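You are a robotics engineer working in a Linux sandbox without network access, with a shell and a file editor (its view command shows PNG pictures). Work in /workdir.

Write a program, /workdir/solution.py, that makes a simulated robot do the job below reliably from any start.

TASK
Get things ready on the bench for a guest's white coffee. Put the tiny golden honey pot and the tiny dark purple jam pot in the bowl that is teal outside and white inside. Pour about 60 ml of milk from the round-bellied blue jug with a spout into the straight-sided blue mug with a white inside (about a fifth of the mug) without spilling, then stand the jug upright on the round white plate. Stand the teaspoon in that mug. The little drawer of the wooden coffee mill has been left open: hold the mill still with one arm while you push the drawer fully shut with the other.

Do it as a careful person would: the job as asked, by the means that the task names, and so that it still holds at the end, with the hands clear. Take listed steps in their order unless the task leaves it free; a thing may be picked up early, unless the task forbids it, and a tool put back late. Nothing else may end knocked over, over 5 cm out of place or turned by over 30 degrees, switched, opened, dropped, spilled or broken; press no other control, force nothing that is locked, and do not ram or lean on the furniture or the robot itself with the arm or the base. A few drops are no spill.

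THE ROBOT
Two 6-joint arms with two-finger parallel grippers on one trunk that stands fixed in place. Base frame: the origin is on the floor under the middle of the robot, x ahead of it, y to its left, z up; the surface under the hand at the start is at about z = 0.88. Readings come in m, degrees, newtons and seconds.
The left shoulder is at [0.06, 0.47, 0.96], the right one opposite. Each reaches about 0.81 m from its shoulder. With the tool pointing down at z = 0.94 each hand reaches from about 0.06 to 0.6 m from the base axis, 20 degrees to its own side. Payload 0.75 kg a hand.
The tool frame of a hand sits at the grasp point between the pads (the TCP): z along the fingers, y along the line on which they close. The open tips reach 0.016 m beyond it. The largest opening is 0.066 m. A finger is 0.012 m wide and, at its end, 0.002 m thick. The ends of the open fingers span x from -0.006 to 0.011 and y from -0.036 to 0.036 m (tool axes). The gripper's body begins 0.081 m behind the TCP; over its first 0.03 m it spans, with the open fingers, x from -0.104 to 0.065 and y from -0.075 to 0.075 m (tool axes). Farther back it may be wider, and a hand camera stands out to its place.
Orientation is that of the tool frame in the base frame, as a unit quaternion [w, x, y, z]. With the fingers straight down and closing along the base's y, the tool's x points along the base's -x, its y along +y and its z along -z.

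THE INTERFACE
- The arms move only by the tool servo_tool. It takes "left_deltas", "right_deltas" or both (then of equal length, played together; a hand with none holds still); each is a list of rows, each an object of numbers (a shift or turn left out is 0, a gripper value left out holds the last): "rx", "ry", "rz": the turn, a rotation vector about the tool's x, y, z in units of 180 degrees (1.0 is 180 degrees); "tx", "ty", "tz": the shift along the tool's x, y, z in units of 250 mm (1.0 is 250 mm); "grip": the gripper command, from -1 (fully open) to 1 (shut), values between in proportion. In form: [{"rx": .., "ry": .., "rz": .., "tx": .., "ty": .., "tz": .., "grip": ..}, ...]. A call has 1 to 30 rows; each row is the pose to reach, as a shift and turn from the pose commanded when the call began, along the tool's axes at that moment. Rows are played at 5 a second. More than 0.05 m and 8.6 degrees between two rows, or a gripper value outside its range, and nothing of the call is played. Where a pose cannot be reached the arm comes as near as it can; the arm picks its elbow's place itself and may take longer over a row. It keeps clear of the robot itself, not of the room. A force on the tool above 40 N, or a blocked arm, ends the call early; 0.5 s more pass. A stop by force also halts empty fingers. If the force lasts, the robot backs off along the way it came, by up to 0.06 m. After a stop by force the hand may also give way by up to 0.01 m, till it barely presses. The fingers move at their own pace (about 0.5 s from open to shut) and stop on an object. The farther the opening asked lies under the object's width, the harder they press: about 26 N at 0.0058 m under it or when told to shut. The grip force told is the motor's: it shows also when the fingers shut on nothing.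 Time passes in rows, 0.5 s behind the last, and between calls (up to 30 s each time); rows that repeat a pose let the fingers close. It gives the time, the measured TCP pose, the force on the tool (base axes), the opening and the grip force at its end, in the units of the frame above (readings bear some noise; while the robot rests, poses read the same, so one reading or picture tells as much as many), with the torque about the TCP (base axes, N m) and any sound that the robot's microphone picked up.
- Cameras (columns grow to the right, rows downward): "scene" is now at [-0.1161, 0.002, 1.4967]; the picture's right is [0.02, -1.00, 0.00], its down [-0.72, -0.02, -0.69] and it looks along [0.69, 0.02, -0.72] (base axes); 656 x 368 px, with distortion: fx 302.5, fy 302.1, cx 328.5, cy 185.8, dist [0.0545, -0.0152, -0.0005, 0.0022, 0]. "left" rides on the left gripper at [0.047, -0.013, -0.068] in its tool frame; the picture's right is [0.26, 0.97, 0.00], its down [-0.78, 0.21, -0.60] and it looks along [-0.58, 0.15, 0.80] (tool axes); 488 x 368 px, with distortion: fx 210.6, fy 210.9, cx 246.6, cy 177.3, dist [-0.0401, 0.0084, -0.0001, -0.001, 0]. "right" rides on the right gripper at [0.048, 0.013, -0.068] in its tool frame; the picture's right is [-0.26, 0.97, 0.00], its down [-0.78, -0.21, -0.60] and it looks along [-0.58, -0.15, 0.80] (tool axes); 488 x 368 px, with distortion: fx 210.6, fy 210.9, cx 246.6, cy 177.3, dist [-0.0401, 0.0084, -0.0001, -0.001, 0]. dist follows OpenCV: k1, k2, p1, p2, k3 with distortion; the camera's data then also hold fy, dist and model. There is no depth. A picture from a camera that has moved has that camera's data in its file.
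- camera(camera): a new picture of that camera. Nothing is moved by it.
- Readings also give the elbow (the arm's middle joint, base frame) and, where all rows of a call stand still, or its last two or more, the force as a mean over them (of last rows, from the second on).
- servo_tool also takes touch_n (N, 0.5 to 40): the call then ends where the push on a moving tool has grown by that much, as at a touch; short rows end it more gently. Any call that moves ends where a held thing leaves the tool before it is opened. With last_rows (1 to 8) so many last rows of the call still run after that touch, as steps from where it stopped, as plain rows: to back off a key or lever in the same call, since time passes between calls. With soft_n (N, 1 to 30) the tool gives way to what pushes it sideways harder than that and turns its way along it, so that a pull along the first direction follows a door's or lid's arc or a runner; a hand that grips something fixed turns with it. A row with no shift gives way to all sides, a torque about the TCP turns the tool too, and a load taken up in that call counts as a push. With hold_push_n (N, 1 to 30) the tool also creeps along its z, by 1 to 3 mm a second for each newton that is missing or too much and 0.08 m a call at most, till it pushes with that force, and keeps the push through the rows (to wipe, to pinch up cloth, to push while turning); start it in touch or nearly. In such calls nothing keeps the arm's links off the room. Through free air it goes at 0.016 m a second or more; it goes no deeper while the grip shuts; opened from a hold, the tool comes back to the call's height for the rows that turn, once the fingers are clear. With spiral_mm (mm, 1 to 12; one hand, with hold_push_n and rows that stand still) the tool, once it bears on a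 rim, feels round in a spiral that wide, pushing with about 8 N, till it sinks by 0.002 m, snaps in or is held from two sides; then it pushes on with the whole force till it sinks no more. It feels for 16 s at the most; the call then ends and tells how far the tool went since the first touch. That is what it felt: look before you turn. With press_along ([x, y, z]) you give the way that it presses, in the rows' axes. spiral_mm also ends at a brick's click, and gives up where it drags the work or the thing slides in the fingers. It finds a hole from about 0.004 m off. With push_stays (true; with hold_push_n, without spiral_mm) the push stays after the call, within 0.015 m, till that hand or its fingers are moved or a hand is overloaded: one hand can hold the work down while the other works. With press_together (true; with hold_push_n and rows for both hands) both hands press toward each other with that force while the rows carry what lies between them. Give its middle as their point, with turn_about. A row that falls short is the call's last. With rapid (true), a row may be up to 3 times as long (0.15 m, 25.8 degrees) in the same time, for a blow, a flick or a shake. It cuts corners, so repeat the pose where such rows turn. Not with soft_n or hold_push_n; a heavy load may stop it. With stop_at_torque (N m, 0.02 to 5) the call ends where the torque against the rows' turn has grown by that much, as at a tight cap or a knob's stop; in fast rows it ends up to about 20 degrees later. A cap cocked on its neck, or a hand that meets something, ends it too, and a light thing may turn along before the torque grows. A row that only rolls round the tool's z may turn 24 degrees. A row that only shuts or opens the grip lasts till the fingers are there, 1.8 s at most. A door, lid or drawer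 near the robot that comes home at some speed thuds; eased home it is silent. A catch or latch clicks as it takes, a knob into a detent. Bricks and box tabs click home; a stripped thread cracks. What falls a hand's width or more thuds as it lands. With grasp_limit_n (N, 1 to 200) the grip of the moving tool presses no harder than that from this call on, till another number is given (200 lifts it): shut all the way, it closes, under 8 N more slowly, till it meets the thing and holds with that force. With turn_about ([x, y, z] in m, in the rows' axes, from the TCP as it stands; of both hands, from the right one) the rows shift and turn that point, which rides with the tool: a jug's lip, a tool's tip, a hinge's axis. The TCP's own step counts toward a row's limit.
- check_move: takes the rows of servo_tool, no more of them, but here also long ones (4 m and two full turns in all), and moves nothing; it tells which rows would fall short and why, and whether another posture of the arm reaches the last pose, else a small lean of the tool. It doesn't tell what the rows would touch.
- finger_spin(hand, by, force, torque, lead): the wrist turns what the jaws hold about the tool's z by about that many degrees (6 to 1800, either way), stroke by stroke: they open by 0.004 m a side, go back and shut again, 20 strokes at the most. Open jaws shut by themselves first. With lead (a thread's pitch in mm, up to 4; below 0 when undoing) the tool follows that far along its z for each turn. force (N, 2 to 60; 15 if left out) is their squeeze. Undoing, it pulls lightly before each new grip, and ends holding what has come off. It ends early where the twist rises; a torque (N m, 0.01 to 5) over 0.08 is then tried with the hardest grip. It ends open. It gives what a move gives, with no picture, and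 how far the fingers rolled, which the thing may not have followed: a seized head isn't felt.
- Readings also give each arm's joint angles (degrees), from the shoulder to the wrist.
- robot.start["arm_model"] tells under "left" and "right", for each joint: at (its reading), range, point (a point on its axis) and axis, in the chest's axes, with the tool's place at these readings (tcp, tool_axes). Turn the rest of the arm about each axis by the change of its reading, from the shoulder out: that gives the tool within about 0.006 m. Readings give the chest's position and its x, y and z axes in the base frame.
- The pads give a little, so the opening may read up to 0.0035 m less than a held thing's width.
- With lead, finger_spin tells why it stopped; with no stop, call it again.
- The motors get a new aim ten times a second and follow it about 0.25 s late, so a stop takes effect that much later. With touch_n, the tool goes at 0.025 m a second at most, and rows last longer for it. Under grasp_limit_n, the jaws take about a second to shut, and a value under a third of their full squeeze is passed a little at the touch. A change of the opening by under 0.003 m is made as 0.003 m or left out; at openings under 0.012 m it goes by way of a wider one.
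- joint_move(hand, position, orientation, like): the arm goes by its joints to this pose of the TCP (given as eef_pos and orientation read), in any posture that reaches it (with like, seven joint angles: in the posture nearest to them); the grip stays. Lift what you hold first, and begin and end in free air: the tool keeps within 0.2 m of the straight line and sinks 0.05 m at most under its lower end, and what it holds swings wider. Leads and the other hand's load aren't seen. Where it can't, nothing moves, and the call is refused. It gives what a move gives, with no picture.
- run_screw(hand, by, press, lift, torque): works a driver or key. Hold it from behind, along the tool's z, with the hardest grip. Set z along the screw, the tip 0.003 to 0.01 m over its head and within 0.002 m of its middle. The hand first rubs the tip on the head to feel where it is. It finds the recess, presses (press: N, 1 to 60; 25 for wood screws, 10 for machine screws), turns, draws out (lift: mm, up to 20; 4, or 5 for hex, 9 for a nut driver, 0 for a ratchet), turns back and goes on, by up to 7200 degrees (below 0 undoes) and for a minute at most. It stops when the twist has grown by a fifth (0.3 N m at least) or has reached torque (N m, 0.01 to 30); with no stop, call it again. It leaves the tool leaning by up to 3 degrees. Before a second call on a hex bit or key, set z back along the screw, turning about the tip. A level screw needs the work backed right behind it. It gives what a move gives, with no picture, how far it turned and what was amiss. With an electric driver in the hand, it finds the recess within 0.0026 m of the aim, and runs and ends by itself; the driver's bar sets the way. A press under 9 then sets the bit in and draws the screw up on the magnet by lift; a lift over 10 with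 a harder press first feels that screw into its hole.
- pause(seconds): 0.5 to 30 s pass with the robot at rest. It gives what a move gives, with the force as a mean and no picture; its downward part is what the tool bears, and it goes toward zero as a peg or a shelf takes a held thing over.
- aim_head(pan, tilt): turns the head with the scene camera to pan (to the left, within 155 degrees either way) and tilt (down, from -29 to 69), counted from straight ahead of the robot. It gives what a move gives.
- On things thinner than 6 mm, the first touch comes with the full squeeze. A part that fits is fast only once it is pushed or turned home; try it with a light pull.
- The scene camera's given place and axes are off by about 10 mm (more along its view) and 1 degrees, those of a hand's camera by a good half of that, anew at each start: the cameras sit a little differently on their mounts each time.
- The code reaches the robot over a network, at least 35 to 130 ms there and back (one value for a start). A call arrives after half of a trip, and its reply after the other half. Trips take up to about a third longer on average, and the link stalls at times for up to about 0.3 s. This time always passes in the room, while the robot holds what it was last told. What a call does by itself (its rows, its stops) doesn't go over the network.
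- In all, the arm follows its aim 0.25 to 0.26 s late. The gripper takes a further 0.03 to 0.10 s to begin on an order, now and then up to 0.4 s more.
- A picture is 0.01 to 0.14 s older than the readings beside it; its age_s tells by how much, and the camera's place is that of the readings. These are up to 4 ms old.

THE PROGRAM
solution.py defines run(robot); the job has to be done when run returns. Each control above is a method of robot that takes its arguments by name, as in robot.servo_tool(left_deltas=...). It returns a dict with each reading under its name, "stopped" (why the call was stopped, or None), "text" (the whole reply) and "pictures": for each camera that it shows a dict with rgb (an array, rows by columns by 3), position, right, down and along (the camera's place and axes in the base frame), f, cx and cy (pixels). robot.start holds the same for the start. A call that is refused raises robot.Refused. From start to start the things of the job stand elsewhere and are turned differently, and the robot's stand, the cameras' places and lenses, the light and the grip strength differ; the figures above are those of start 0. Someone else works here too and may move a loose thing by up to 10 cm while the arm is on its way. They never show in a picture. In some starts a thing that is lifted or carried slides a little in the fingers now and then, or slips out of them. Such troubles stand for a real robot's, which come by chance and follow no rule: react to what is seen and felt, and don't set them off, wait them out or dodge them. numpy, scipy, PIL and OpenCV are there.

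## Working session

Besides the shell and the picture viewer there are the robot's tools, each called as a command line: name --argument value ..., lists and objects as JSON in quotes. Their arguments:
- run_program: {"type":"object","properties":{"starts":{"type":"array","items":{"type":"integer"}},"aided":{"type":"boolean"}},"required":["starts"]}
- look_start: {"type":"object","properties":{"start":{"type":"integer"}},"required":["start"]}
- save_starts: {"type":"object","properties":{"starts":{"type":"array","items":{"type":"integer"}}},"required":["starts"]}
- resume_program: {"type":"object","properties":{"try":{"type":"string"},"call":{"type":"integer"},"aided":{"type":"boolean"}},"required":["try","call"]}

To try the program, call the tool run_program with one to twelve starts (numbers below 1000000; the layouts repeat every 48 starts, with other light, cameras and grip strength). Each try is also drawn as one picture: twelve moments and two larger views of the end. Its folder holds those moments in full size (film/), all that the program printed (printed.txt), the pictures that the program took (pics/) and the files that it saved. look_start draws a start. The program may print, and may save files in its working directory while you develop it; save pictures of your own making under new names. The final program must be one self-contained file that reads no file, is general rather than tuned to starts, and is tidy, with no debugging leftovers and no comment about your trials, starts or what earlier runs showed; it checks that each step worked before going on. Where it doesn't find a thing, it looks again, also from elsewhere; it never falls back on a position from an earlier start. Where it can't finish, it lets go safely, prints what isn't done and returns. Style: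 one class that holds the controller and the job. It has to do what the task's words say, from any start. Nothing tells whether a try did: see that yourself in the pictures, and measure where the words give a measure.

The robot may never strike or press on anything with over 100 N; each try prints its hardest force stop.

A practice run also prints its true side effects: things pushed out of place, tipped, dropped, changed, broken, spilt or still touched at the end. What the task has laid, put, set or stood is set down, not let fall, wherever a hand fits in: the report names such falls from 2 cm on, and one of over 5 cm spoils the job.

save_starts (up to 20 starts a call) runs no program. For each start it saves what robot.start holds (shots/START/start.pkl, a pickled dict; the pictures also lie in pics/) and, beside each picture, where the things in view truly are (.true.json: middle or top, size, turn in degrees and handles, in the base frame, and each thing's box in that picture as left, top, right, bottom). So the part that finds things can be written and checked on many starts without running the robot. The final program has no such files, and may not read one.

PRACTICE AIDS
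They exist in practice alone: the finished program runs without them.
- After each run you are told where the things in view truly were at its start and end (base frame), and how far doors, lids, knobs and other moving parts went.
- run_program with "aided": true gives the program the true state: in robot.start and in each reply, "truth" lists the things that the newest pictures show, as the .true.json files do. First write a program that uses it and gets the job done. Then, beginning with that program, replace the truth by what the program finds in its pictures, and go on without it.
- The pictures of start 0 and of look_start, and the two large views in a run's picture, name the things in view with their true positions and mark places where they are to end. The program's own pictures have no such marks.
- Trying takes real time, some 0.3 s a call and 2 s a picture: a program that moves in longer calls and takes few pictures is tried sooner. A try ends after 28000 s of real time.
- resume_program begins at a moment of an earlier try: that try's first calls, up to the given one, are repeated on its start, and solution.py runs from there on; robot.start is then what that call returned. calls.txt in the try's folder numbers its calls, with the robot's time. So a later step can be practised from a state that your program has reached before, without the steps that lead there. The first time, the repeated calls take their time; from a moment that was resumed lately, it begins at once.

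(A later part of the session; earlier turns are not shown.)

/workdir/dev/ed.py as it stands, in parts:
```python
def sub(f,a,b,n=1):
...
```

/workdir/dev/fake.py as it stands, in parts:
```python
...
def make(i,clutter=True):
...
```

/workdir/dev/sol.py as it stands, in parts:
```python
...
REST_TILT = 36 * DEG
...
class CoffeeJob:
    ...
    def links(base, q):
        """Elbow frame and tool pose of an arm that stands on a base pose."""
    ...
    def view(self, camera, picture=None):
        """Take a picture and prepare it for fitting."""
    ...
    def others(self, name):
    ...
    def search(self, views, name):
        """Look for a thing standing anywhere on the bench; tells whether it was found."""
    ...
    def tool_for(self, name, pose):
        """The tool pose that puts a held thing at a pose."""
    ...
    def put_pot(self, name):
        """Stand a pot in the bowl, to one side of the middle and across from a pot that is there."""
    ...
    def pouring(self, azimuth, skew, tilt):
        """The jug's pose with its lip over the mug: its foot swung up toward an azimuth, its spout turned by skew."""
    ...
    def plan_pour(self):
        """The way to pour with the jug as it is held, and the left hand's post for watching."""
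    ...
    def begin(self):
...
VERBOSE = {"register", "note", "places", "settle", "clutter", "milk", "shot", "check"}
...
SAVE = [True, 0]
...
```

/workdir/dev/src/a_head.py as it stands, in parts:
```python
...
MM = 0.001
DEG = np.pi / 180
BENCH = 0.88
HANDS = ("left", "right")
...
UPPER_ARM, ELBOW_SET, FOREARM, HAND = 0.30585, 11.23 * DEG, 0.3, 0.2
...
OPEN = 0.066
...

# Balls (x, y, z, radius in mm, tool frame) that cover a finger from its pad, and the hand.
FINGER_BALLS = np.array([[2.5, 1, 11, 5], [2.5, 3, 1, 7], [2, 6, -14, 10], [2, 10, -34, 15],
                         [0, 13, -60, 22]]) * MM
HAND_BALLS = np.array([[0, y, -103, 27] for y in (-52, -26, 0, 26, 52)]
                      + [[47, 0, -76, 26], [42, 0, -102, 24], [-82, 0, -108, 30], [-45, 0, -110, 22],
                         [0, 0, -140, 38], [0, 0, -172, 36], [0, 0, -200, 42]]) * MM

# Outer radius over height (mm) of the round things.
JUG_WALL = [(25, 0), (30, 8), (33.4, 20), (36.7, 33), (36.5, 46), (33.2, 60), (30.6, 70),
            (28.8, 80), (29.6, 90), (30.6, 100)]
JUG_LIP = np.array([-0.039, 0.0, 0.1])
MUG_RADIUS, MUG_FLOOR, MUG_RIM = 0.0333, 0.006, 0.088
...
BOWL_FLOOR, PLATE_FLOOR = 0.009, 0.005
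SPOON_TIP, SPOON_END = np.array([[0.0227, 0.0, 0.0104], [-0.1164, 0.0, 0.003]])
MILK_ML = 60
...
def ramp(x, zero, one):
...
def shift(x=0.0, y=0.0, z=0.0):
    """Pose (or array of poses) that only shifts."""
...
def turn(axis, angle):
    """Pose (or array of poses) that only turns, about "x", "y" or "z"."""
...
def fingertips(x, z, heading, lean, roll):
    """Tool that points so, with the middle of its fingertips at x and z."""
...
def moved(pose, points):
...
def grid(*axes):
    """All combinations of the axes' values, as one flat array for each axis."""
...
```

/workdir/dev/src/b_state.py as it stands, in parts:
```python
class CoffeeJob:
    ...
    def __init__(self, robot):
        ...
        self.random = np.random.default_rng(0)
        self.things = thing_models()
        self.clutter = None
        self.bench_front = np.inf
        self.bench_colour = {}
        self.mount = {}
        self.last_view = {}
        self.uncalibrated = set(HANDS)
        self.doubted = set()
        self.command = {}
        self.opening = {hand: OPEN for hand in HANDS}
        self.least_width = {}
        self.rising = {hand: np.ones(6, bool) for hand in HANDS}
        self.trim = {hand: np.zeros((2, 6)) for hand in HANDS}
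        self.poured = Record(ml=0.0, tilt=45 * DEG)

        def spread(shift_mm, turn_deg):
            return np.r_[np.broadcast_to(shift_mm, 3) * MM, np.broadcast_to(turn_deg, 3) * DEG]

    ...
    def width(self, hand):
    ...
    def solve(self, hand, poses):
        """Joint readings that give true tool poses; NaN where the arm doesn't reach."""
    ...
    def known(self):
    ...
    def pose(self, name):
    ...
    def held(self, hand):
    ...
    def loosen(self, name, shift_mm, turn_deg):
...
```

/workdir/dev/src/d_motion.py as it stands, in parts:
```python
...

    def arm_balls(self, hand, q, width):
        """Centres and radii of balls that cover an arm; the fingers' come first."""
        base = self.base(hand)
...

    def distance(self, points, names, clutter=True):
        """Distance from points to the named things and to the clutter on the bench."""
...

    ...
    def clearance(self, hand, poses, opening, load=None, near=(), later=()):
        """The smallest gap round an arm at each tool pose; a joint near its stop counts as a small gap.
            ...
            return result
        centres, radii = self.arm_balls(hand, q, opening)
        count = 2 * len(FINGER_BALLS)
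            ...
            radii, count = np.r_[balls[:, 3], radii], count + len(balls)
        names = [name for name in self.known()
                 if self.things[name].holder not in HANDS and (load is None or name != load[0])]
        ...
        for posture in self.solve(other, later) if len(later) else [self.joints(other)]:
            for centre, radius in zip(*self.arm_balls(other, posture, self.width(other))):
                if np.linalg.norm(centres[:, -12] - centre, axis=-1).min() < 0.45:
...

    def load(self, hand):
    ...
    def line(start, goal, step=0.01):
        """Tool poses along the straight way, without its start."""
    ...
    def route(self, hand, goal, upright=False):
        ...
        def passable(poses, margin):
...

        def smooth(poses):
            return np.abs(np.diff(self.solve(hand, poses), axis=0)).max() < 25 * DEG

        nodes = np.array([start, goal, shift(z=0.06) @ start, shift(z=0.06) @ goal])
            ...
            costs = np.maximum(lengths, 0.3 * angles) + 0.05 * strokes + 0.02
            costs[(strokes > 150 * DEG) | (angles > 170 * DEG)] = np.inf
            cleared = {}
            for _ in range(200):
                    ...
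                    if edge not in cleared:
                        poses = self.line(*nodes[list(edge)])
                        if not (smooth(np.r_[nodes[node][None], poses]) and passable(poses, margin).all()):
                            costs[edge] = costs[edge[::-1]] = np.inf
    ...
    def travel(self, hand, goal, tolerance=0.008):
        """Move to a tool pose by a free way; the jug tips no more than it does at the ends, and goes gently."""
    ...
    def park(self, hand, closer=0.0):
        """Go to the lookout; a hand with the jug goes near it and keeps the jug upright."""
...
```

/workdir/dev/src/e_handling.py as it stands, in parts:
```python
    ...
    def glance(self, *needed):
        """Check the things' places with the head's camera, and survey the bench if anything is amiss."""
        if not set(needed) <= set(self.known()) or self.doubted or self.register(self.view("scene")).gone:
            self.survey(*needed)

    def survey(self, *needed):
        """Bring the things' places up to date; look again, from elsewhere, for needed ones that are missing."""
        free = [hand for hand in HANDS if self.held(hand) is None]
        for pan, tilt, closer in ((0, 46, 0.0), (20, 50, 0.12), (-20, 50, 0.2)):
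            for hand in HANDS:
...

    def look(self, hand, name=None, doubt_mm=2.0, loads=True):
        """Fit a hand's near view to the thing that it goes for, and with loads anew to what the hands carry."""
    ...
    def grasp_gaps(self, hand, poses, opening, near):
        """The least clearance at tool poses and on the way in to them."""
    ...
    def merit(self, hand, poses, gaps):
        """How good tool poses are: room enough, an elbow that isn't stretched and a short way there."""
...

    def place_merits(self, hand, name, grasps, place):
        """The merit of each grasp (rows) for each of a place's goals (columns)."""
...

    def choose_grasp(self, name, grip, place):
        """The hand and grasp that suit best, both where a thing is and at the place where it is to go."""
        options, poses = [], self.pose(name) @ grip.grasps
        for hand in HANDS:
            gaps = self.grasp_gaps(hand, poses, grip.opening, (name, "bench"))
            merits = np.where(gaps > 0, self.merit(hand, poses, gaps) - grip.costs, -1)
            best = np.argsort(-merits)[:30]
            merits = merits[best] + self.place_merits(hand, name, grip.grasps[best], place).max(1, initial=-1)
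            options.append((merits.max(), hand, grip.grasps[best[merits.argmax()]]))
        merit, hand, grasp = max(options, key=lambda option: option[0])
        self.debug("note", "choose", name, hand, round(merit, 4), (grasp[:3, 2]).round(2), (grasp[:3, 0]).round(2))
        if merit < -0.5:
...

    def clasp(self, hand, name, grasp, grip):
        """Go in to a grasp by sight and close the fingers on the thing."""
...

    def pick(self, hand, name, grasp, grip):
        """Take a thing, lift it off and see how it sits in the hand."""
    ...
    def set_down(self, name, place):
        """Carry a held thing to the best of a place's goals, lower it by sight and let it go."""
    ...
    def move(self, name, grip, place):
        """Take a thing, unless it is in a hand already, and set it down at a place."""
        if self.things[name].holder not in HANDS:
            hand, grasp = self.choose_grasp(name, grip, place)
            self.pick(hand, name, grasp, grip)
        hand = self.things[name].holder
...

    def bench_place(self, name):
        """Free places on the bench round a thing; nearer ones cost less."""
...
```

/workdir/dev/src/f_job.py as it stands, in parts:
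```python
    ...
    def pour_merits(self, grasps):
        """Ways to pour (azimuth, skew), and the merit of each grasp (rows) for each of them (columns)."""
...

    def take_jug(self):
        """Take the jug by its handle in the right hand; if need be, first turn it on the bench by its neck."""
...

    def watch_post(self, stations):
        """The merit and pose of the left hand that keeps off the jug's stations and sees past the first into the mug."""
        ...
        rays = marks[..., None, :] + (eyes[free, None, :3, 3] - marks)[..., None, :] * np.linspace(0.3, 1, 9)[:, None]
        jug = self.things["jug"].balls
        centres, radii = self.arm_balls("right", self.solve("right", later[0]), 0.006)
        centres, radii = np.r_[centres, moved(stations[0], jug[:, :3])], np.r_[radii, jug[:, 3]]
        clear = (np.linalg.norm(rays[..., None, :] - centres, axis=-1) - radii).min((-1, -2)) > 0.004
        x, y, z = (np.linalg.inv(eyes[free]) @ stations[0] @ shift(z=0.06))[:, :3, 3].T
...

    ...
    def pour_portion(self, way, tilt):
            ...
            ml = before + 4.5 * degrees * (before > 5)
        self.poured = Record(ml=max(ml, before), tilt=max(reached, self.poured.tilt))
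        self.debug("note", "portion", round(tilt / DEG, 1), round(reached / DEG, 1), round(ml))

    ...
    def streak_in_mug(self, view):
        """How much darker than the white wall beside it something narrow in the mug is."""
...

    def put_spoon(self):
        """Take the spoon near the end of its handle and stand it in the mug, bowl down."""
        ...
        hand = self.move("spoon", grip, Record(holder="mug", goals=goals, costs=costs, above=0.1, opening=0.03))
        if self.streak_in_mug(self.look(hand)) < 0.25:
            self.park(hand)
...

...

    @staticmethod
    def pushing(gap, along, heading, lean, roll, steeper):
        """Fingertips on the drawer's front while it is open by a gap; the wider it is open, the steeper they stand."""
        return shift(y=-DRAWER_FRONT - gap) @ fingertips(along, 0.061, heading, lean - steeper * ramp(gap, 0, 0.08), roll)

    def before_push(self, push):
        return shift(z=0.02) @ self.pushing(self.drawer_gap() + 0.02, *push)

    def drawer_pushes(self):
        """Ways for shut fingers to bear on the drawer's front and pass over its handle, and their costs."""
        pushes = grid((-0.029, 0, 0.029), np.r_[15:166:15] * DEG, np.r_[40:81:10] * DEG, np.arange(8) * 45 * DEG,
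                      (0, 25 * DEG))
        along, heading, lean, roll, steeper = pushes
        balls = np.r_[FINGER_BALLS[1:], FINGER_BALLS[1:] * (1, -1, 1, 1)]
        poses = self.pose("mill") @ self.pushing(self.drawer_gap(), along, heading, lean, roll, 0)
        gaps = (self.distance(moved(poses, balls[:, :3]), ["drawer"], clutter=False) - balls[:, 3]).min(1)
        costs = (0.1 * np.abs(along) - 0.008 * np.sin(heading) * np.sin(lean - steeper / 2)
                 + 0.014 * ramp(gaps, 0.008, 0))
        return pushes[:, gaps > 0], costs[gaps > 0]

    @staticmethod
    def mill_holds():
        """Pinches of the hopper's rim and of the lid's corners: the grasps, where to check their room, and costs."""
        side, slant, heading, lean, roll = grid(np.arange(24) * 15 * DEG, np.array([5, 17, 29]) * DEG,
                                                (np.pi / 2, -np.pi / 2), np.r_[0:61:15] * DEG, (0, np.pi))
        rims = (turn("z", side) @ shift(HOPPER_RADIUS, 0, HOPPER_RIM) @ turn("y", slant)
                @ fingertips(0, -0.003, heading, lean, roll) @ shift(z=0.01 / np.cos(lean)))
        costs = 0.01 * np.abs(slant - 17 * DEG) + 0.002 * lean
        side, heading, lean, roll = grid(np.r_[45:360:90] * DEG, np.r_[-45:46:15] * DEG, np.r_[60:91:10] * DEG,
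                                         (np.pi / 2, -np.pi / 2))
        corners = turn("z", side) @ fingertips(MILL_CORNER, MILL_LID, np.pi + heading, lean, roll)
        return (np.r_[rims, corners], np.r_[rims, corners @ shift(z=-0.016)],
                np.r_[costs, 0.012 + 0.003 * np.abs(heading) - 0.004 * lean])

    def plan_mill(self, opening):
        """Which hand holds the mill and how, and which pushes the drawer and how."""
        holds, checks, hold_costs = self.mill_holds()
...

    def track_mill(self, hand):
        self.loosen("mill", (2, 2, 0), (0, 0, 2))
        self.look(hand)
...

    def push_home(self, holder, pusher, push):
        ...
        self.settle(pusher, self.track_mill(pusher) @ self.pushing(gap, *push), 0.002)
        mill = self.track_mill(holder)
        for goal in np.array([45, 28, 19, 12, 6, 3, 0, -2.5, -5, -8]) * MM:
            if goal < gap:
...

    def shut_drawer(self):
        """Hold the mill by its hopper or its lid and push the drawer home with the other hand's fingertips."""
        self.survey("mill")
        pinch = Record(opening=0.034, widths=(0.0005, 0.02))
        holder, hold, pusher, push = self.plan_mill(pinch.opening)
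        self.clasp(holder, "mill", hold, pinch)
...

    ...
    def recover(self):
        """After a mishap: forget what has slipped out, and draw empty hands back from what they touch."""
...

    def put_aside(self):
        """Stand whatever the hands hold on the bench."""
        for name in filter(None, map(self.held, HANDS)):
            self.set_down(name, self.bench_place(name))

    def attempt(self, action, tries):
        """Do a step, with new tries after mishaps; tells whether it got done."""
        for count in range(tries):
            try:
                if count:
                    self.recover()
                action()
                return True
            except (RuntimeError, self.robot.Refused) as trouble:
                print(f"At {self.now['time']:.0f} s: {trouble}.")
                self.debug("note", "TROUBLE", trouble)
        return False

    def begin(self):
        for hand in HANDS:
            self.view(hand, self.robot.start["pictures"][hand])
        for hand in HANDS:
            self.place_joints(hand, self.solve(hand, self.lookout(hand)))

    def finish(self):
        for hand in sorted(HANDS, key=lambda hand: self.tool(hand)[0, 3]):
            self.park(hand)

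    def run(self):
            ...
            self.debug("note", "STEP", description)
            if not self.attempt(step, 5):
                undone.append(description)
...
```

```bash
cd /workdir/dev; tail -c +29501 src/c_vision.py; cat fake.py t_job.py; cat ed.py build.py; ls
```

```text
# kinematic stand-in for the robot: checks planning on true layouts, no pictures
from t_find import *
import sol
class Fake:
    class Refused(Exception): pass
    def __init__(s,i):
        s.start=load(i); s.r=dict(s.start); s.t=0; s.calls=0; s.cmd={}; s.J=None; s.rows=0; s.minq=99; s.maxtilt=0
    def setq(s,h,q): s.r=dict(s.r); s.r[h+'_joint angles']=np.insert(q*SENSE[h]/DEG,2,0).tolist(); s.r['stopped']=None; s.r['time']=round(s.t,1); s.calls+=1; s.minq=min(s.minq,q[2]/DEG); return s.r
    def joint_move(s,hand,position,orientation,like):
        q=np.delete(like,2)*DEG*SENSE[hand]; s.cmd[hand]=s.J.read_tool(hand,q); s.t+=2; return s.setq(hand,q)
    def servo_tool(s,**k):
        h='left' if 'left_deltas' in k else 'right'; rows=k[h+'_deltas']; assert 1<=len(rows)<=30
        P=np.array([np.eye(4)]+[nudge(np.r_[np.array([r['tx'],r['ty'],r['tz']])*.25,np.array([r['rx'],r['ry'],r['rz']])*np.pi]) for r in rows])
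        l,a=apart(P[1:],P[:-1]); assert l.max()<.05 and a.max()<8.6*DEG,(l.max(),a.max()/DEG)
        s.cmd[h]=s.cmd[h]@P[-1]; s.t+=.6+.2*len(rows); w=.033*(1-rows[-1]['grip'])
        if w<.001:
            tip=(s.J.tool(h)@shift(*TIP))[:3,3]; w=0
            for n,o,r,ww in (('jug',(0,0,.078),.012,.059),('jug',(.039,0,.053),.01,.006),('honey',(0,0,.017),.01,.04),('jam',(0,0,.017),.01,.04),('spoon',(-.085,0,.003),.015,.006),('mill',(0,0,.155),.06,.003),('mill',(0,0,.104),.09,.01)):
                if np.linalg.norm((s.J.pose(n)@shift(*o))[:3,3]-tip)<r: w=ww
        s.r[h+'_width']=w
        return s.setq(h,s.last(h))
    def pause(s,seconds): s.t+=seconds; return s.r
    def aim_head(s,pan,tilt): s.r=dict(s.r); s.r['head pan, tilt']=[pan,tilt]; return s.r
def make(i,clutter=True):
    R=Fake(i); J=CoffeeJob(R); R.J=J; T=truth(i)
    for n in NAMES: J.assume(n,truepose(n,T),0,0)
    J.assume('drawer',shift(y=-.06),0,0,'mill')
    J.mount={h:np.linalg.inv(J.read_tool(h,J.joints(h)))@np.r_[np.array([R.start['pictures'][h][k] for k in('right','down','along','position')]).T,[[0,0,0,1]]] for h in HANDS}
    if clutter:
        v=J.view('scene',R.start['pictures']['scene']); J.register(v); J.map_clutter(v)
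    play=J.play
    def play2(h,c,**k): R.last=lambda h:c[-1]; play(h,c,**k)
    J.play=play2; J.lag=lambda h,q,r:np.zeros(6)
    J.glance=lambda *a:None; J.survey=lambda *a:[J.park(h) for h in HANDS]; J.look=lambda *a,**k:Record(seen={},gone=[])
    def pause(seconds): R.t+=seconds; R.maxtilt=max(R.maxtilt,tilt_of(J.pose('jug'))/DEG); return R.r
    R.pause=pause; J.milk_in_mug=lambda *a:max(0,(R.maxtilt-61)*4.2)
    J.lettering=J.streak_in_mug=lambda *a:1; J.view=lambda *a:None; J.register=lambda *a:Record(seen={},gone=[])
    J.begin=lambda:[J.place_joints(h,J.solve(h,J.lookout(h))) for h in HANDS]
    return J,R
from fake import *
import sys,io,contextlib
sol.VERBOSE.clear(); sol.VERBOSE.add('note'); sol.SAVE[0]=False
ids=[int(a) for a in sys.argv[1:] if a!='v'] or range(48)
for i in ids:
    J,R=make(i); t=time.process_time(); o=io.StringIO()
    with contextlib.redirect_stdout(o): J.run()
    L=o.getvalue().splitlines()
    if 'v' in sys.argv: print('\n'.join(L))
    pick=lambda k:[l.split(k)[1] for l in L if k in l]
    n=lambda k,c:' '.join(x.strip()[:c] for x in pick(k))
    print(i,f"t={R.t:.0f} cpu={time.process_time()-t:.0f} q3={R.minq:.0f}",'J',n('choose jug',1),n('pour plan',21).split(']')[0],'S',n('choose spoon',1),'M',n('mill plan',9)[:20],*sorted(set(pick('TROUBLE'))),L[-1] if L[-1]!='All done.' else '',flush=True)
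    if 0: print(i,f"t={R.t:.0f} cpu={time.process_time()-t:.0f} q3={R.minq:.0f}",'jug',[x.split()[0] for x in pick('choose jug')],[x[:22] for x in pick('pour plan')],'spoon',[x[:14] for x in pick('choose spoon')],'mill',[x[:14] for x in pick('mill plan')],sorted(set(pick('TROUBLE'))),L[-1] if L[-1]!='All done.' else '',flush=True)
def sub(f,a,b,n=1):
    f='/workdir/dev/'+f; s=open(f).read(); assert s.count(a)>=1,(f,a); open(f,'w').write(s.replace(a,b) if n==0 else s.replace(a,b,n))
import sys,glob,re
# build.py [experiment.py|final] -> solution.py ; always writes dev/sol.py (importable, with debug)
src=''.join(open(f).read() for f in sorted(glob.glob('/workdir/dev/src/*.py')))
dbg=open('/workdir/dev/dbg.py').read()
open('/workdir/dev/sol.py','w').write(src+dbg)
if len(sys.argv)>1:
    if sys.argv[1]=='final': out=''.join(l for l in src.splitlines(True) if not l.strip().startswith('self.debug('))
    else: out=src+dbg+(open(sys.argv[1]).read() if sys.argv[1]!='debug' else '')
    open('/workdir/solution.py','w').write(out); compile(out,'solution.py','exec')
boxcal.py
boxcal2.py
build.py
col0.py
col1.pkl
col1.py
crops.py
dbg.py
ed.py
err.py
fake.py
fing.py
first.pkl
fit1.py
fit2.pkl
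fit2.py
fric.py
j1.txt
j2.txt
kin.py
lg.py
m.py
ov_001_left.jpg
ov_002_right.jpg
ov_003_scene.jpg
ov_004_left.jpg
ov_005_right.jpg
ov_006_scene.jpg
ov_007_right.jpg
ov_008_scene.jpg
ov_009_right.jpg
ov_010_scene.jpg
ov_011_left.jpg
ov_012_right.jpg
p1.py
p2.py
poses.pkl
rec.py
replay.py
shapes0.py
sheet.py
sheet0.png
sheet1.png
sheet2.png
sheet3.png
snap.py
sol.py
sp.pkl
sp2.png
sp30.png
spoonviews.pkl
src
src_old_012
src_old_015
src_old_016
t_f.py
t_find.py
t_first.py
t_g.py
t_h.py
t_job.py
t_jug.py
t_level.py
t_level2.py
t_link.py
t_look.py
t_m.py
t_mill.py
t_mill2.py
t_near.py
t_p.py
t_q3.py
t_q4.py
t_r.py
t_s.py
t_sp.py
t_sp2.py
t_sp3.py
t_x.py
tf.txt
v.png
v1.png
vis.py
x_g.py
x_gather.py
x_handle.py
x_handle2.py
x_mill.py
x_pour.py
x_sp.py
```

```bash
cd /workdir/dev; cp -r src src_old_020; cat > /tmp/e1.py <<'EOF'
import sys; sys.path.insert(0,'/workdir/dev')
from ed import sub
def between(f,a,b,new):
    f='/workdir/dev/'+f; s=open(f).read(); i=s.index(a); j=s.index(b,i) if b else len(s); open(f,'w').write(s[:i]+new+s[j:])
sub('src/b_state.py','        self.poured =','        self.stretched = 43 * DEG\n        self.poured =')
sub('src/b_state.py','        self.doubted = set()\n','        self.doubted = set()\n        self.troubled = False\n')
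E='src/e_handling.py'
sub(E,'or self.doubted or self.register','or self.troubled or self.register')
sub(E,'''        free = [hand for hand in HANDS if self.held(hand) is None]
''','''        free, self.troubled = [hand for hand in HANDS if self.held(hand) is None], False
        for name in self.doubted:
            self.search([self.view("scene")], name)
''')
sub(E,'''    def place_merits(self''','''    def grasp_merits(self, hand, name, stands, grip):
        """The merit of each of a grip's grasps (columns) on a thing at each of some poses (rows)."""
        poses = stands[:, None] @ grip.grasps
        gaps = self.grasp_gaps(hand, poses, grip.opening, (name, "bench"))
        return np.where(gaps > 0, self.merit(hand, poses, gaps) - grip.costs, -1)

    def place_merits(self''')
between(E,'    def choose_grasp','    def clasp','''    def choose_grasp(self, name, grip, place):
        """The merit, hand and grasp that suit best, both where a thing is and at the place where it is to go."""
        options = []
        for hand in HANDS:
            merits = self.grasp_merits(hand, name, self.pose(name)[None], grip)[0]
            best = np.argsort(-merits)[:30]
            merits = merits[best] + self.place_merits(hand, name, grip.grasps[best], place).max(1, initial=-1)
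            options.append((merits.max(), hand, grip.grasps[best[merits.argmax()]]))
        return max(options, key=lambda option: option[0])

''')
sub(E,'''            hand, grasp = self.choose_grasp(name, grip, place)
''','''            merit, hand, grasp = self.choose_grasp(name, grip, place)
            self.debug("note", "choose", name, hand, round(merit, 4), (grasp[:3, 2]).round(2), (grasp[:3, 0]).round(2))
            if merit < -0.5:
                raise RuntimeError(f"no hand has room to move the {name}")
''')
between(E,'    def bench_place',None,'''    def bench_place(self, name, opening):
        """Free places on the bench round a thing; nearer ones cost less."""
        steps = np.arange(-3, 4) * 0.035
        x, y, heading = grid(steps, steps, np.arange(18) * 20 * DEG)
        thing = self.things[name]
        here = thing.taken_from if thing.holder in HANDS else self.pose(name)[:3, 3]
        goals = shift(here[0] + x, here[1] + y, BENCH) @ turn("z", heading)
        centres = moved(goals, thing.balls[:, :3])
        gaps = (self.distance(centres, self.others(name)) - thing.balls[:, 3]).min(1)
        free = (gaps > 0.012) & (np.median(centres[..., 0], 1) > self.bench_front - 0.005)
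        costs = 0.04 * np.hypot(x, y) + 0.004 * ramp(gaps, 0.03, 0.012)
        return Record(holder=None, goals=goals[free], costs=costs[free], above=0.04, opening=opening)

    def rearrange(self, name, grip, merits):
        """Move a thing on the bench to where it has the best merits for what comes next."""
        place = self.bench_place(name, grip.opening)
        place.costs = place.costs - 2 * merits(place.goals)
        best = np.argsort(place.costs)[:80]
        place.goals, place.costs = place.goals[best], place.costs[best]
        self.look(self.move(name, grip, place), name)
''')
F='src/f_job.py'
sub('src/a_head.py','JUG_LIP = np.array([-0.039, 0.0, 0.1])','JUG_LIP, JUG_LOOP = np.array([[-0.039, 0.0, 0.1], [0.048, 0.0, 0.05]])')
sub('src/a_head.py','SPOON_TIP, SPOON_END = np.array([[0.0227, 0.0, 0.0104], [-0.1164, 0.0, 0.003]])','SPOON_TIP = np.array([0.0227, 0.0, 0.0104])')
between(F,'    def take_jug','    def watch_post','''    def check_unhooked(self):
        """Neither the jug nor the drawer can be moved while the drawer's handle runs through the jug's."""
        if {"jug", "mill"} <= set(self.known()) and self.things["jug"].holder is None:
            if self.distance(moved(self.pose("jug"), JUG_LOOP[None]), ["drawer"], clutter=False)[0] < 0.008:
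                raise RuntimeError("the handles of the jug and the drawer are hooked into each other")

    def take_jug(self):
        """Take the jug by its handle in the right hand; if need be, first turn it on the bench by its neck."""
        if self.held("right") == "jug" and self.width("right") < 0.02:
            return
        self.check_unhooked()
        heading, lean, roll = grid(np.r_[-40:41:20, 140:221:20] * DEG, np.array([5, 20, 35, 45]) * DEG, (0, np.pi))
        neck = Record(grasps=fingertips(0, 0.08, heading, lean, roll) @ shift(z=0.004), opening=OPEN,
                      costs=0.002 * np.abs(np.sin(heading)) + 0.002 * lean, widths=(0.05, 0.064))
        lean, roll = grid(np.array([17, 22, 26]) * DEG, (0, np.pi))
        grasps = fingertips(0.0395, 0.0552 - 0.008 * lean, np.pi, lean, roll)
        prospects = self.pour_merits(grasps)[1].max(1) - 0.02 * np.abs(lean - 22 * DEG)
        self.debug("note", "prospects", prospects.round(4))
        if prospects.max() < -0.5:
            raise RuntimeError("the mug is out of reach")
        handle = Record(grasps=grasps, opening=0.03, costs=prospects.max() - prospects, widths=(0.002, 0.016))

        def merits(stands):
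            elbows = np.nan_to_num(self.solve("right", shift(z=0.03) @ stands[:, None] @ grasps)[..., 2])
            return self.grasp_merits("right", "jug", stands, handle) - 0.025 * ramp(elbows, 52 * DEG, 28 * DEG)

        for least in (0.002, -0.008):
            if self.things["jug"].holder not in HANDS and merits(self.pose("jug")[None]).max() > least:
                break
            self.rearrange("jug", neck, lambda stands: merits(stands).max(1))
            self.park("left")
        choices = merits(self.pose("jug")[None])[0]
        self.debug("note", "handle grasps", choices.round(4))
        if choices.max() < -0.5:
            raise RuntimeError("the jug's handle is out of reach")
        self.pick("right", "jug", grasps[choices.argmax()], handle)

''')
between(F,'    def put_spoon','        if self.streak_in_mug(self.look(hand))','''    @staticmethod
    def spoon_grip(alongs, leans, opening):
        """Pinches of the lying spoon's handle, at places along it (mm) and with leans toward its bowl (degrees)."""
        along, lean, roll = grid(np.array(alongs) * MM, np.array(leans) * DEG, (0, np.pi))
        return Record(grasps=fingertips(along, 0.0005 + 0.005 * np.abs(np.sin(lean)), 0.0, lean, roll),
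                      costs=0.001 * roll + 0.1 * np.abs(along + 0.086), opening=opening, widths=(0.0012, 0.013))

    def free_spoon(self, grip, place):
        """Lay the spoon where there is room for one of the grasps that can take it to its place."""
        def merits(stands):
            options = []
            for hand in HANDS:
                prospects = self.place_merits(hand, "spoon", grip.grasps, place).max(1)
                best = np.argsort(-prospects)[:6]
                good = Record(grasps=grip.grasps[best], costs=-prospects[best], opening=grip.opening)
                options.append(self.grasp_merits(hand, "spoon", stands, good))
            return np.max(options, (0, 2))

        self.rearrange("spoon", self.spoon_grip(range(-100, -29, 10), range(-45, 46, 15), 0.019), merits)

    def put_spoon(self):
        """Take the spoon near the end of its handle and stand it in the mug, bowl down, leaning away from the mill."""
        if self.things["spoon"].holder == "mug":
            return
        self.glance("spoon", "mug")
        grip = self.spoon_grip((-86, -76), (0, 15, 30, 40, 50), 0.026)
        side, lean, spin = grid(np.arange(12) * 30 * DEG, np.array([8, 15]) * DEG, np.arange(8) * 45 * DEG)
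        goals = turn("z", side) @ shift(z=MUG_FLOOR + 0.003) @ turn("y", np.pi / 2 + lean) @ turn("x", spin)
        ends = (self.pose("mug") @ turn("z", side) @ shift(0.045, 0, 0.11))[:, :3, 3]
        room = self.distance(ends, {"mill"} & set(self.known()), clutter=False).clip(0, 0.25)
        place = Record(holder="mug", goals=goals @ shift(*-SPOON_TIP), costs=-0.01 * lean - 0.06 * room,
                       above=0.1, opening=0.03)
        if self.things["spoon"].holder is None and self.choose_grasp("spoon", grip, place)[0] < -0.5:
            self.free_spoon(grip, place)
        hand = self.move("spoon", grip, place)
''')
sub(F,'''    def track_mill(self, hand):
        self.loosen("mill", (2, 2, 0), (0, 0, 2))''','''    def track_mill(self, hand, doubt=2):
        """The mill's pose by a new view, if it may have shifted by so many millimetres and degrees."""
        self.loosen("mill", (doubt, doubt, 0), (0, 0, doubt))''')
sub(F,'''        self.track_mill(holder)
        self.push_home''','''        self.track_mill(holder, 4)
        self.push_home''')
sub(F,'''        self.survey("mill")
        pinch =''','''        self.survey("mill")
        self.check_unhooked()
        pinch =''')
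between(F,'    def put_aside','    def begin','''    def put_aside(self):
        """Stand whatever the hands hold on the bench."""
        for hand in filter(self.held, HANDS):
            self.set_down(self.held(hand), self.bench_place(self.held(hand), min(self.width(hand) + 0.024, OPEN)))

    def attempt(self, action, tries):
        """Do a step, with new tries after mishaps; tells whether it got done.

        When the same mishap keeps coming back, the last try starts with empty hands.
        """
        troubles, repeats = [], 0
        while len(troubles) < tries and repeats < 4:
            try:
                if troubles:
                    self.recover()
                if repeats == 3:
                    self.put_aside()
                action()
                return True
            except (RuntimeError, self.robot.Refused) as trouble:
                troubles.append(str(trouble))
                repeats, self.troubled = troubles.count(troubles[-1]), True
                self.debug("note", "TROUBLE", trouble)
                if repeats == 1:
                    print(f"At {self.now['time']:.0f} s: {trouble}.")
        return False

''')
sub(F,'self.attempt(step, 5)','self.attempt(step, 7)')
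sub('t_job.py',"n('choose spoon',1)","n('choose spoon',13)")
sub('fake.py',"('spoon',(-.085,0,.003),.015,.006)","('spoon',(-.065,0,.003),.04,.006)")
EOF
python3 /tmp/e1.py && python3 build.py debug && export OMP_NUM_THREADS=1 && python3 t_job.py 0 7 2>&1 | tail -20
```

```text
0 t=196 cpu=4 q3=47 J l 0.0123 [160.   8. S left 0.0384 [ M 0.0264 le 
7 t=68 cpu=1 q3=35 J   S right 0.0299  M   the handles of the jug and the drawer are hooked into each other Not done: pour the milk; stand the jug on the plate; shut the mill's drawer.
```

```bash
cd /workdir/dev; export OMP_NUM_THREADS=1; (python3 t_job.py $(seq 0 23) > j1.txt 2>&1 & python3 t_job.py $(seq 24 47) > j2.txt 2>&1; wait); cat j1.txt j2.txt | cut -c1-200 | head -70
```

```text
0 t=196 cpu=4 q3=47 J l 0.0123 [160.   8. S left 0.0384 [ M 0.0264 le 
1 t=170 cpu=3 q3=47 J  0.007 [140.  24. S left 0.0386 [ M 0.0263 le 
2 t=163 cpu=3 q3=46 J  0.0077 [320. -16. S right 0.0383  M 0.0272 le 
3 t=189 cpu=4 q3=34 J r 0.0114 [340.   0. S left 0.0396 [ M 0.0239 le 
4 t=164 cpu=3 q3=45 J  0.0073 [330.   0. S right 0.0359  M 0.0263 le 
5 t=192 cpu=3 q3=33 J l 0.0071 [320. -16. S left 0.0356 [ M 0.0269 le 
6 t=194 cpu=3 q3=33 J r 0.0056 [320. -16. S left 0.0356 [ M 0.0269 le 
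7 t=68 cpu=1 q3=35 J   S right 0.0299  M   the handles of the jug and the drawer are hooked into each other Not done: pour the milk; stand the jug on the plate; shut the mill's drawer.
8 t=188 cpu=4 q3=41 J l 0.0122 [160.   8. S left 0.0423 [ M 0.0221 le 
9 t=180 cpu=4 q3=44 J r 0.0095 [330.   0. S right 0.0373  M 0.0276 le 
10 t=188 cpu=3 q3=32 J l 0.0058 [310. -24. S left 0.0379 [ M 0.0197 le 
11 t=189 cpu=4 q3=35 J l 0.0071 [150.   8. S right 0.0368  M 0.0287 le 
12 t=193 cpu=3 q3=32 J l 0.0069 [310. -16. S left 0.0377 [ M 0.0264 le 
13 t=161 cpu=2 q3=38 J  0.0013 [350.   0. S right 0.0354  M 0.0218 ri 
14 t=190 cpu=2 q3=48 J r 0.0062 [20.  0. S right 0.0391  M 0.0252 le 
15 t=178 cpu=3 q3=49 J r 0.0099 [350.  -8. S right 0.0358  M 0.0271 le 
16 t=169 cpu=3 q3=39 J  0.0122 [160.   8. S left 0.0397 [ M 0.0267 le 
17 t=179 cpu=19 q3=49 J  0.0127 [150.   8. S right 0.0374  right 0.0372  M 0.0257 le  the right arm has no free way 
18 t=225 cpu=2 q3=38 J l -0.0009 [310. -32. S left 0.0346 [ M 0.0247 le 
19 t=167 cpu=3 q3=42 J  0.0016 [150.   0. S right 0.0379  M 0.0254 le 
20 t=196 cpu=3 q3=38 J l 0.008 [310. -16. S left 0.038 [  M 0.0267 le 
21 t=192 cpu=4 q3=31 J r 0.0102 [350.   0. S left 0.0393 [ M 0.0287 le 
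22 t=177 cpu=3 q3=51 J l 0.0085 [310. -16. S right 0.0393  M 0.02 righ 
23 t=192 cpu=3 q3=35 J l 0.0084 [310. -16. S left 0.04 [ 0 M 0.0217 le 
24 t=191 cpu=4 q3=38 J r 0.0112 [350.   0. S left 0.0369 [ M 0.0288 le 
25 t=186 cpu=3 q3=46 J l 0.0123 [160.   8. S right 0.0371  M 0.0204 ri 
26 t=174 cpu=3 q3=41 J r 0.0118 [340.   0. S right 0.0393  M 0.0192 ri 
27 t=190 cpu=3 q3=32 J l 0.0058 [310. -24. S left 0.0366 [ M 0.0264 le 
28 t=184 cpu=4 q3=35 J r 0.0102 [350.   0. S right 0.0364  M 0.0287 le 
29 t=199 cpu=3 q3=42 J l 0.0026 [310. -32. S left 0.0359 [ M 0.0247 le 
30 t=189 cpu=3 q3=37 J l 0.0096 [350.  -8. S left 0.035 [  M 0.0257 le 
31 t=192 cpu=4 q3=34 J l 0.0123 [160.   8. S left 0.0378 [ M 0.0274 le 
32 t=161 cpu=3 q3=45 J  0.0102 [330.  -8. S right 0.0391  M 0.0255 le 
33 t=173 cpu=3 q3=44 J  0.0047 [30.  0. S right 0.0375  M 0.0276 le 
34 t=178 cpu=3 q3=42 J  0.0126 [160.   8. S left 0.039 [  M 0.0266 le 
35 t=169 cpu=3 q3=40 J  0.0102 [330.  -8. S left 0.0417 [ M 0.0226 le 
36 t=196 cpu=3 q3=33 J l 0.0071 [320. -16. S left 0.0356 [ M 0.0269 le 
37 t=201 cpu=3 q3=41 J l 0.0125 [160.   8. S left 0.0418 [ M 0.0186 ri 
38 t=76 cpu=1 q3=54 J   S right 0.0335  M   the handles of the jug and the drawer are hooked into each other Not done: pour the milk; stand the jug on the plate; shut the mill's drawer.
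39 t=195 cpu=4 q3=38 J r 0.0114 [10.  0. S left 0.038 [  M 0.0288 le 
40 t=181 cpu=4 q3=43 J r 0.011 [330.   0. S right 0.0359  M 0.0288 le 
41 t=192 cpu=3 q3=40 J l 0.0074 [150.  24. S left 0.0344 [ M 0.0286 le 
42 t=168 cpu=2 q3=33 J  0.0076 [320. -16. S left 0.0378 [ M 0.0197 ri 
43 t=186 cpu=3 q3=38 J l 0.0104 [320. -16. S left 0.0386 [ M 0.0249 le 
44 t=180 cpu=3 q3=44 J  0.01 [160.  24. S right 0.0406  M 0.0196 le  the mug holds only 0 ml 
45 t=173 cpu=15 q3=40 J  -0.002 [330.   0. S right 0.038 [ M 0.0276 le  the right arm has no free way 
46 t=194 cpu=3 q3=33 J l 0.0073 [320. -16. S left 0.0356 [ M 0.0269 le 
47 t=186 cpu=2 q3=44 J l 0.0051 [310. -24. S left 0.0387 [ M 0.0184 ri 
```

```bash
cd /workdir/dev; export OMP_NUM_THREADS=1; python3 t_job.py 17 44 45 v 2>&1 | cut -c1-170 | grep -v "gripped\|set down"
```

```text
 t=4 STEP put the honey pot in the bowl
 t=4 choose honey left 0.0198 [ 0.  0. -1.] [0.5  0.87 0.  ]
 t=18.4 STEP put the jam pot in the bowl
 t=18.4 choose jam left 0.0181 [-0.  0. -1.] [-0.5   0.87  0.  ]
 t=32.8 STEP pour the milk
 t=35.6 prospects [0.0109 0.0104 0.0115 0.0113 0.0098 0.0099]
 t=35.6 handle grasps [0.004  0.0059 0.0126 0.012  0.0109 0.0107]
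 t=42.6 pour plan 0.0127 [150.   8.] [0.415 0.036 1.1  ]
 t=57.9 portion 54.0 54.0 0
 t=66.4 portion 63.0 63.0 8
 t=75.9 portion 72.0 72.0 46
 t=85.8 portion 74.6 74.6 57
The mug holds about 57 ml of milk.
 t=91.2 STEP stand the jug on the plate
 t=101.0 jug on plate [-0.  0.  3.] 0
 t=101.0 STEP stand the teaspoon in the mug
 t=101.0 choose spoon right 0.0374 [ 0.  0. -1.] [-1.  0. -0.]
 t=107.2 TROUBLE the right arm has no free way
At 107 s: the right arm has no free way.
 t=107.2 TROUBLE the right arm has no free way
 t=107.2 TROUBLE the right arm has no free way
 t=113.0 choose spoon right 0.0372 [ 0.  0. -1.] [-1.  0. -0.]
 t=134.4 STEP shut the mill's drawer
 t=139.4 mill plan 0.0257 left [[0.533, -0.175, -0.828], [-0.038, -0.038, 0.167]] 0.0 [105.  50.   0.  25.]
 t=151.8 pushed 0.045 given -0.0 ahead 0.045 z 0.061
 t=153.8 pushed 0.028 given -0.0 ahead 0.028 z 0.061
 t=156.4 pushed 0.019 given -0.0 ahead 0.019 z 0.061
 t=158.6 pushed 0.012 given -0.0 ahead 0.012 z 0.061
 t=160.6 pushed 0.006 given -0.0 ahead 0.006 z 0.061
 t=161.8 pushed 0.003 given -0.0 ahead 0.003 z 0.061
 t=163.0 pushed 0.0 given -0.0 ahead -0.0 z 0.061
 t=164.0 pushed -0.0025 given -0.0 ahead -0.0025 z 0.061
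 t=165.0 pushed -0.005 given -0.0 ahead -0.005 z 0.061
 t=166.0 pushed -0.008 given -0.0 ahead -0.008 z 0.061
 t=178.6 drawer gap -0.0
All done.
17 t=179 cpu=19 q3=49 J  0.0127 [150.   8. S right 0.0374  right 0.0372  M 0.0257 le  the right arm has no free way 
 t=4 STEP put the honey pot in the bowl
 t=4 choose honey left 0.0199 [-0. -0. -1.] [-0.87 -0.5   0.  ]
 t=18.6 STEP put the jam pot in the bowl
 t=18.6 choose jam left 0.0179 [ 0.  0. -1.] [-0.5  -0.87 -0.  ]
 t=33.0 STEP pour the milk
 t=36.4 prospects [0.0076 0.0076 0.0094 0.0094 0.008  0.0081]
 t=36.4 handle grasps [-0.0114 -0.0076  0.0068  0.0075  0.0114  0.0094]
 t=43.4 pour plan 0.01 [160.  24.] [ 0.441 -0.039  1.032]
 t=58.6 TROUBLE the mug holds only 0 ml
At 59 s: the mug holds only 0 ml.
 t=58.6 pour plan 0.0107 [150.  16.] [0.441 0.027 1.105]
 t=72.5 portion 54.0 54.0 0
 t=81.0 portion 63.0 63.0 8
 t=90.5 portion 72.0 72.0 46
 t=100.4 portion 74.6 74.6 57
The mug holds about 57 ml of milk.
 t=106.2 STEP stand the jug on the plate
 t=114.8 jug on plate [-0.  0.  3.] 0
 t=114.8 STEP stand the teaspoon in the mug
 t=114.8 choose spoon right 0.0406 [ 0.26  0.   -0.97] [-0.97  0.   -0.26]
 t=137.4 STEP shut the mill's drawer
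 t=142.2 mill plan 0.0196 left [[0.306, 0.469, -0.828], [0.027, -0.046, 0.167]] 0.029 [135.  80.  45.   0.]
 t=154.6 pushed 0.045 given 0.0 ahead 0.045 z 0.061
 t=155.8 pushed 0.028 given 0.0 ahead 0.028 z 0.061
 t=157.8 pushed 0.019 given 0.0 ahead 0.019 z 0.061
 t=159.6 pushed 0.012 given 0.0 ahead 0.012 z 0.061
 t=160.8 pushed 0.006 given 0.0 ahead 0.006 z 0.061
 t=161.8 pushed 0.003 given 0.0 ahead 0.003 z 0.061
 t=162.8 pushed 0.0 given 0.0 ahead 0.0 z 0.061
 t=163.8 pushed -0.0025 given 0.0 ahead -0.0025 z 0.061
 t=164.8 pushed -0.005 given 0.0 ahead -0.005 z 0.061
 t=165.8 pushed -0.008 given 0.0 ahead -0.008 z 0.061
 t=179.6 drawer gap -0.0
All done.
44 t=180 cpu=3 q3=44 J  0.01 [160.  24. S right 0.0406  M 0.0196 le  the mug holds only 0 ml 
 t=4 STEP put the honey pot in the bowl
 t=4 choose honey left 0.0198 [-0. -0. -1.] [-0.5  -0.87  0.  ]
 t=18.2 STEP put the jam pot in the bowl
 t=18.2 choose jam left 0.0183 [-0.  0. -1.] [ 0.5  -0.87 -0.  ]
 t=32.4 STEP pour the milk
 t=35.2 prospects [0.0112 0.0113 0.013  0.0129 0.0116 0.0115]
 t=35.2 handle grasps [0.0094 0.0114 0.0112 0.0129 0.0098 0.0116]
 t=42.4 pour plan -0.002 [330.   0.] [ 0.359 -0.127  1.148]
 t=64.3 portion 54.0 54.0 0
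 t=72.8 portion 63.0 63.0 8
 t=82.3 portion 72.0 72.0 46
 t=92.2 portion 74.6 74.6 57
The mug holds about 57 ml of milk.
 t=98.4 STEP stand the jug on the plate
 t=106.8 jug on plate [-0. -0.  3.] 0
 t=106.8 STEP stand the teaspoon in the mug
 t=106.8 choose spoon right 0.038 [ 0.26  0.   -0.97] [-0.97  0.   -0.26]
 t=113.8 TROUBLE the right arm has no free way
At 114 s: the right arm has no free way.
 t=113.8 TROUBLE the right arm has no free way
 t=130.8 STEP shut the mill's drawer
 t=136.0 mill plan 0.0276 left [[0.56, -0.031, -0.828], [-0.027, -0.046, 0.167]] 0.0 [ 90.  50. 180.   0.]
 t=148.8 pushed 0.045 given 0.0 ahead 0.045 z 0.061
 t=150.0 pushed 0.028 given 0.0 ahead 0.028 z 0.061
 t=152.0 pushed 0.019 given 0.0 ahead 0.019 z 0.061
 t=153.8 pushed 0.012 given 0.0 ahead 0.012 z 0.061
 t=155.0 pushed 0.006 given 0.0 ahead 0.006 z 0.061
 t=156.0 pushed 0.003 given 0.0 ahead 0.003 z 0.061
 t=157.0 pushed 0.0 given 0.0 ahead 0.0 z 0.061
 t=158.0 pushed -0.0025 given 0.0 ahead -0.0025 z 0.061
 t=159.0 pushed -0.005 given 0.0 ahead -0.005 z 0.061
 t=160.0 pushed -0.008 given 0.0 ahead -0.008 z 0.061
 t=173.4 drawer gap -0.0
All done.
45 t=173 cpu=14 q3=40 J  -0.002 [330.   0. S right 0.038 [ M 0.0276 le  the right arm has no free way 
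```

```bash
cd /workdir/dev; export OMP_NUM_THREADS=1; cat > t_x.py <<'EOF'
from fake import *
sol.VERBOSE.clear(); sol.SAVE[0]=False
J,R=make(44); J.begin()
J.put_pot('honey'); J.put_pot('jam'); J.park('left'); J.take_jug(); way,post=J.plan_pour()
J.travel("right", J.tool_for("jug", J.pouring(*way, REST_TILT)))
tilts=np.arange(36,92,4)*DEG
P=J.tool_for("jug", J.pouring(*way, tilts))
print((J.clearance('right',P,.006,J.load('right'))*1000).round())
J.travel('left',post)
print((J.clearance('right',P,.006,J.load('right'))*1000).round())
print([(J.clearance('left',post[None],OPEN,later=p[None])*1000).round() for p in P])
print((J.solve('right',P)/DEG).round())
EOF
python3 t_x.py
```

```text
[ 9. 10. 10. 10. 10. 11. 11. 13. 15. 17. 19. 21. 15. 11.]
[-4. -5. -5. -5. -5. -4. -4. -3. -3. -4. -4. -4. -5. -6.]
[array([37.]), array([33.]), array([30.]), array([27.]), array([26.]), array([26.]), array([26.]), array([29.]), array([32.]), array([37.]), array([38.]), array([38.]), array([38.]), array([38.])]
[[ 47.  19.  70.  15.  86.  46.]
 [ 45.  20.  68.  19.  89.  45.]
 [ 43.  22.  66.  22.  92.  44.]
 [ 42.  24.  64.  26.  94.  43.]
 [ 40.  25.  62.  29.  97.  43.]
 [ 38.  27.  60.  33.  99.  43.]
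 [ 37.  29.  58.  36. 102.  43.]
 [ 36.  31.  56.  40. 104.  44.]
 [ 34.  33.  53.  44. 107.  45.]
 [ 33.  36.  51.  47. 110.  46.]
 [ 32.  38.  48.  51. 112.  47.]
 [ 31.  40.  46.  55. 114.  49.]
 [ 30.  43.  43.  59. 117.  51.]
 [ 29.  45.  40.  63. 119.  54.]]
```

```bash
cd /workdir/dev; cat > /tmp/e2.py <<'EOF'
import sys; sys.path.insert(0,'/workdir/dev')
from ed import sub
def between(f,a,b,new):
    f='/workdir/dev/'+f; s=open(f).read(); i=s.index(a); j=s.index(b,i) if b else len(s); open(f,'w').write(s[:i]+new+s[j:])
D='src/d_motion.py'; F='src/f_job.py'
between(D,'    def arm_balls','    def distance','''    def arm_balls(self, hand, q, width, load=None):
        """Centres and radii of balls that cover an arm; those of its load and its fingers come first."""
        base = self.base(hand)
        elbow, tool = self.links(base, q + self.state[self.slot[hand + " joints"]])
        carried, own = (self.things[load[0]].balls, load[1]) if load else (np.zeros((0, 4)), np.eye(4))
        finger = FINGER_BALLS + (0, width / 2, 0, 0)
        balls = np.r_[finger, finger * (1, -1, 1, 1), HAND_BALLS]
        along = np.arange(6)[:, None] / 6
        upper = base[:3, 3] + (elbow[..., None, :3, 3] - base[:3, 3]) * along[2:]
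        centres = [moved(tool @ own, carried[:, :3]), moved(tool, balls[:, :3]), moved(elbow, along * (0, 0, FOREARM)), upper]
        return np.concatenate(centres, -2), np.r_[carried[:, 3], balls[:, 3], LINK_RADII]

''')
sub('src/a_head.py','''[0, 0, -200, 42]]) * MM
''','''[0, 0, -200, 42]]) * MM
LINK_RADII = np.array([60, 50, 40, 32, 32, 38, 35, 35, 40, 55]) * MM
''')
sub('src/a_head.py','that cover a finger from its pad, and the hand.','that cover a finger from its pad, and the hand;\n# radii of balls along the forearm from the elbow, and along the upper arm.')
between(D,'        centres, radii = self.arm_balls(hand, q, opening)','        names = [name','''        load = load and (load[0], np.broadcast_to(load[1], poses.shape)[reached])
        centres, radii = self.arm_balls(hand, q, opening, load)
        count = len(radii) - len(HAND_BALLS) - len(LINK_RADII)
''')
sub(D,'self.arm_balls(other, posture, self.width(other))','self.arm_balls(other, posture, self.width(other), self.load(other))')
between(F,'        jug = self.things["jug"].balls','        clear = (np','''        centres, radii = self.arm_balls("right", self.solve("right", later[0]), 0.006, self.load("right"))
''')
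sub(D,'''        def smooth(poses):
            return np.abs(np.diff(self.solve(hand, poses), axis=0)).max() < 25 * DEG
''','''        def leg(first, last):
            """The straight way, or where the joints can't follow that, the way on which they turn evenly."""
            poses = self.line(first, last)
            q = self.solve(hand, np.r_[first[None], poses])
            if np.abs(np.diff(q, axis=0)).max() < 25 * DEG:
                return poses
            if not upright and not np.isnan(q[[0, -1]]).any():
                return self.tool(hand, np.linspace(q[0], q[-1], int(np.abs(q[-1] - q[0]).max() / (2 * DEG)) + 2)[1:])
''')
sub(D,'''            costs[(strokes > 150 * DEG) | (angles > 170 * DEG)] = np.inf
''','''            costs[(strokes > 150 * DEG) | (angles > 170 * DEG)] = np.inf if upright else 3.0
''')
sub(D,'''                        poses = self.line(*nodes[list(edge)])
                        if not (smooth(np.r_[nodes[node][None], poses]) and passable(poses, margin).all()):''','''                        poses = leg(*nodes[list(edge)])
                        if poses is None or not passable(poses, margin).all():''')
EOF
python3 /tmp/e2.py && python3 build.py debug && export OMP_NUM_THREADS=1 && python3 t_job.py 17 44 45 2>&1 | tail -20
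```

```text
17 t=168 cpu=3 q3=49 J  0.0127 [150.   8. S right 0.0374  M 0.0257 le 
44 t=169 cpu=3 q3=37 J  0.0097 [330. -24. S left 0.0416 [ M 0.0196 le 
45 t=174 cpu=3 q3=40 J  -0.002 [330.   0. S right 0.038 [ M 0.0276 le 
```

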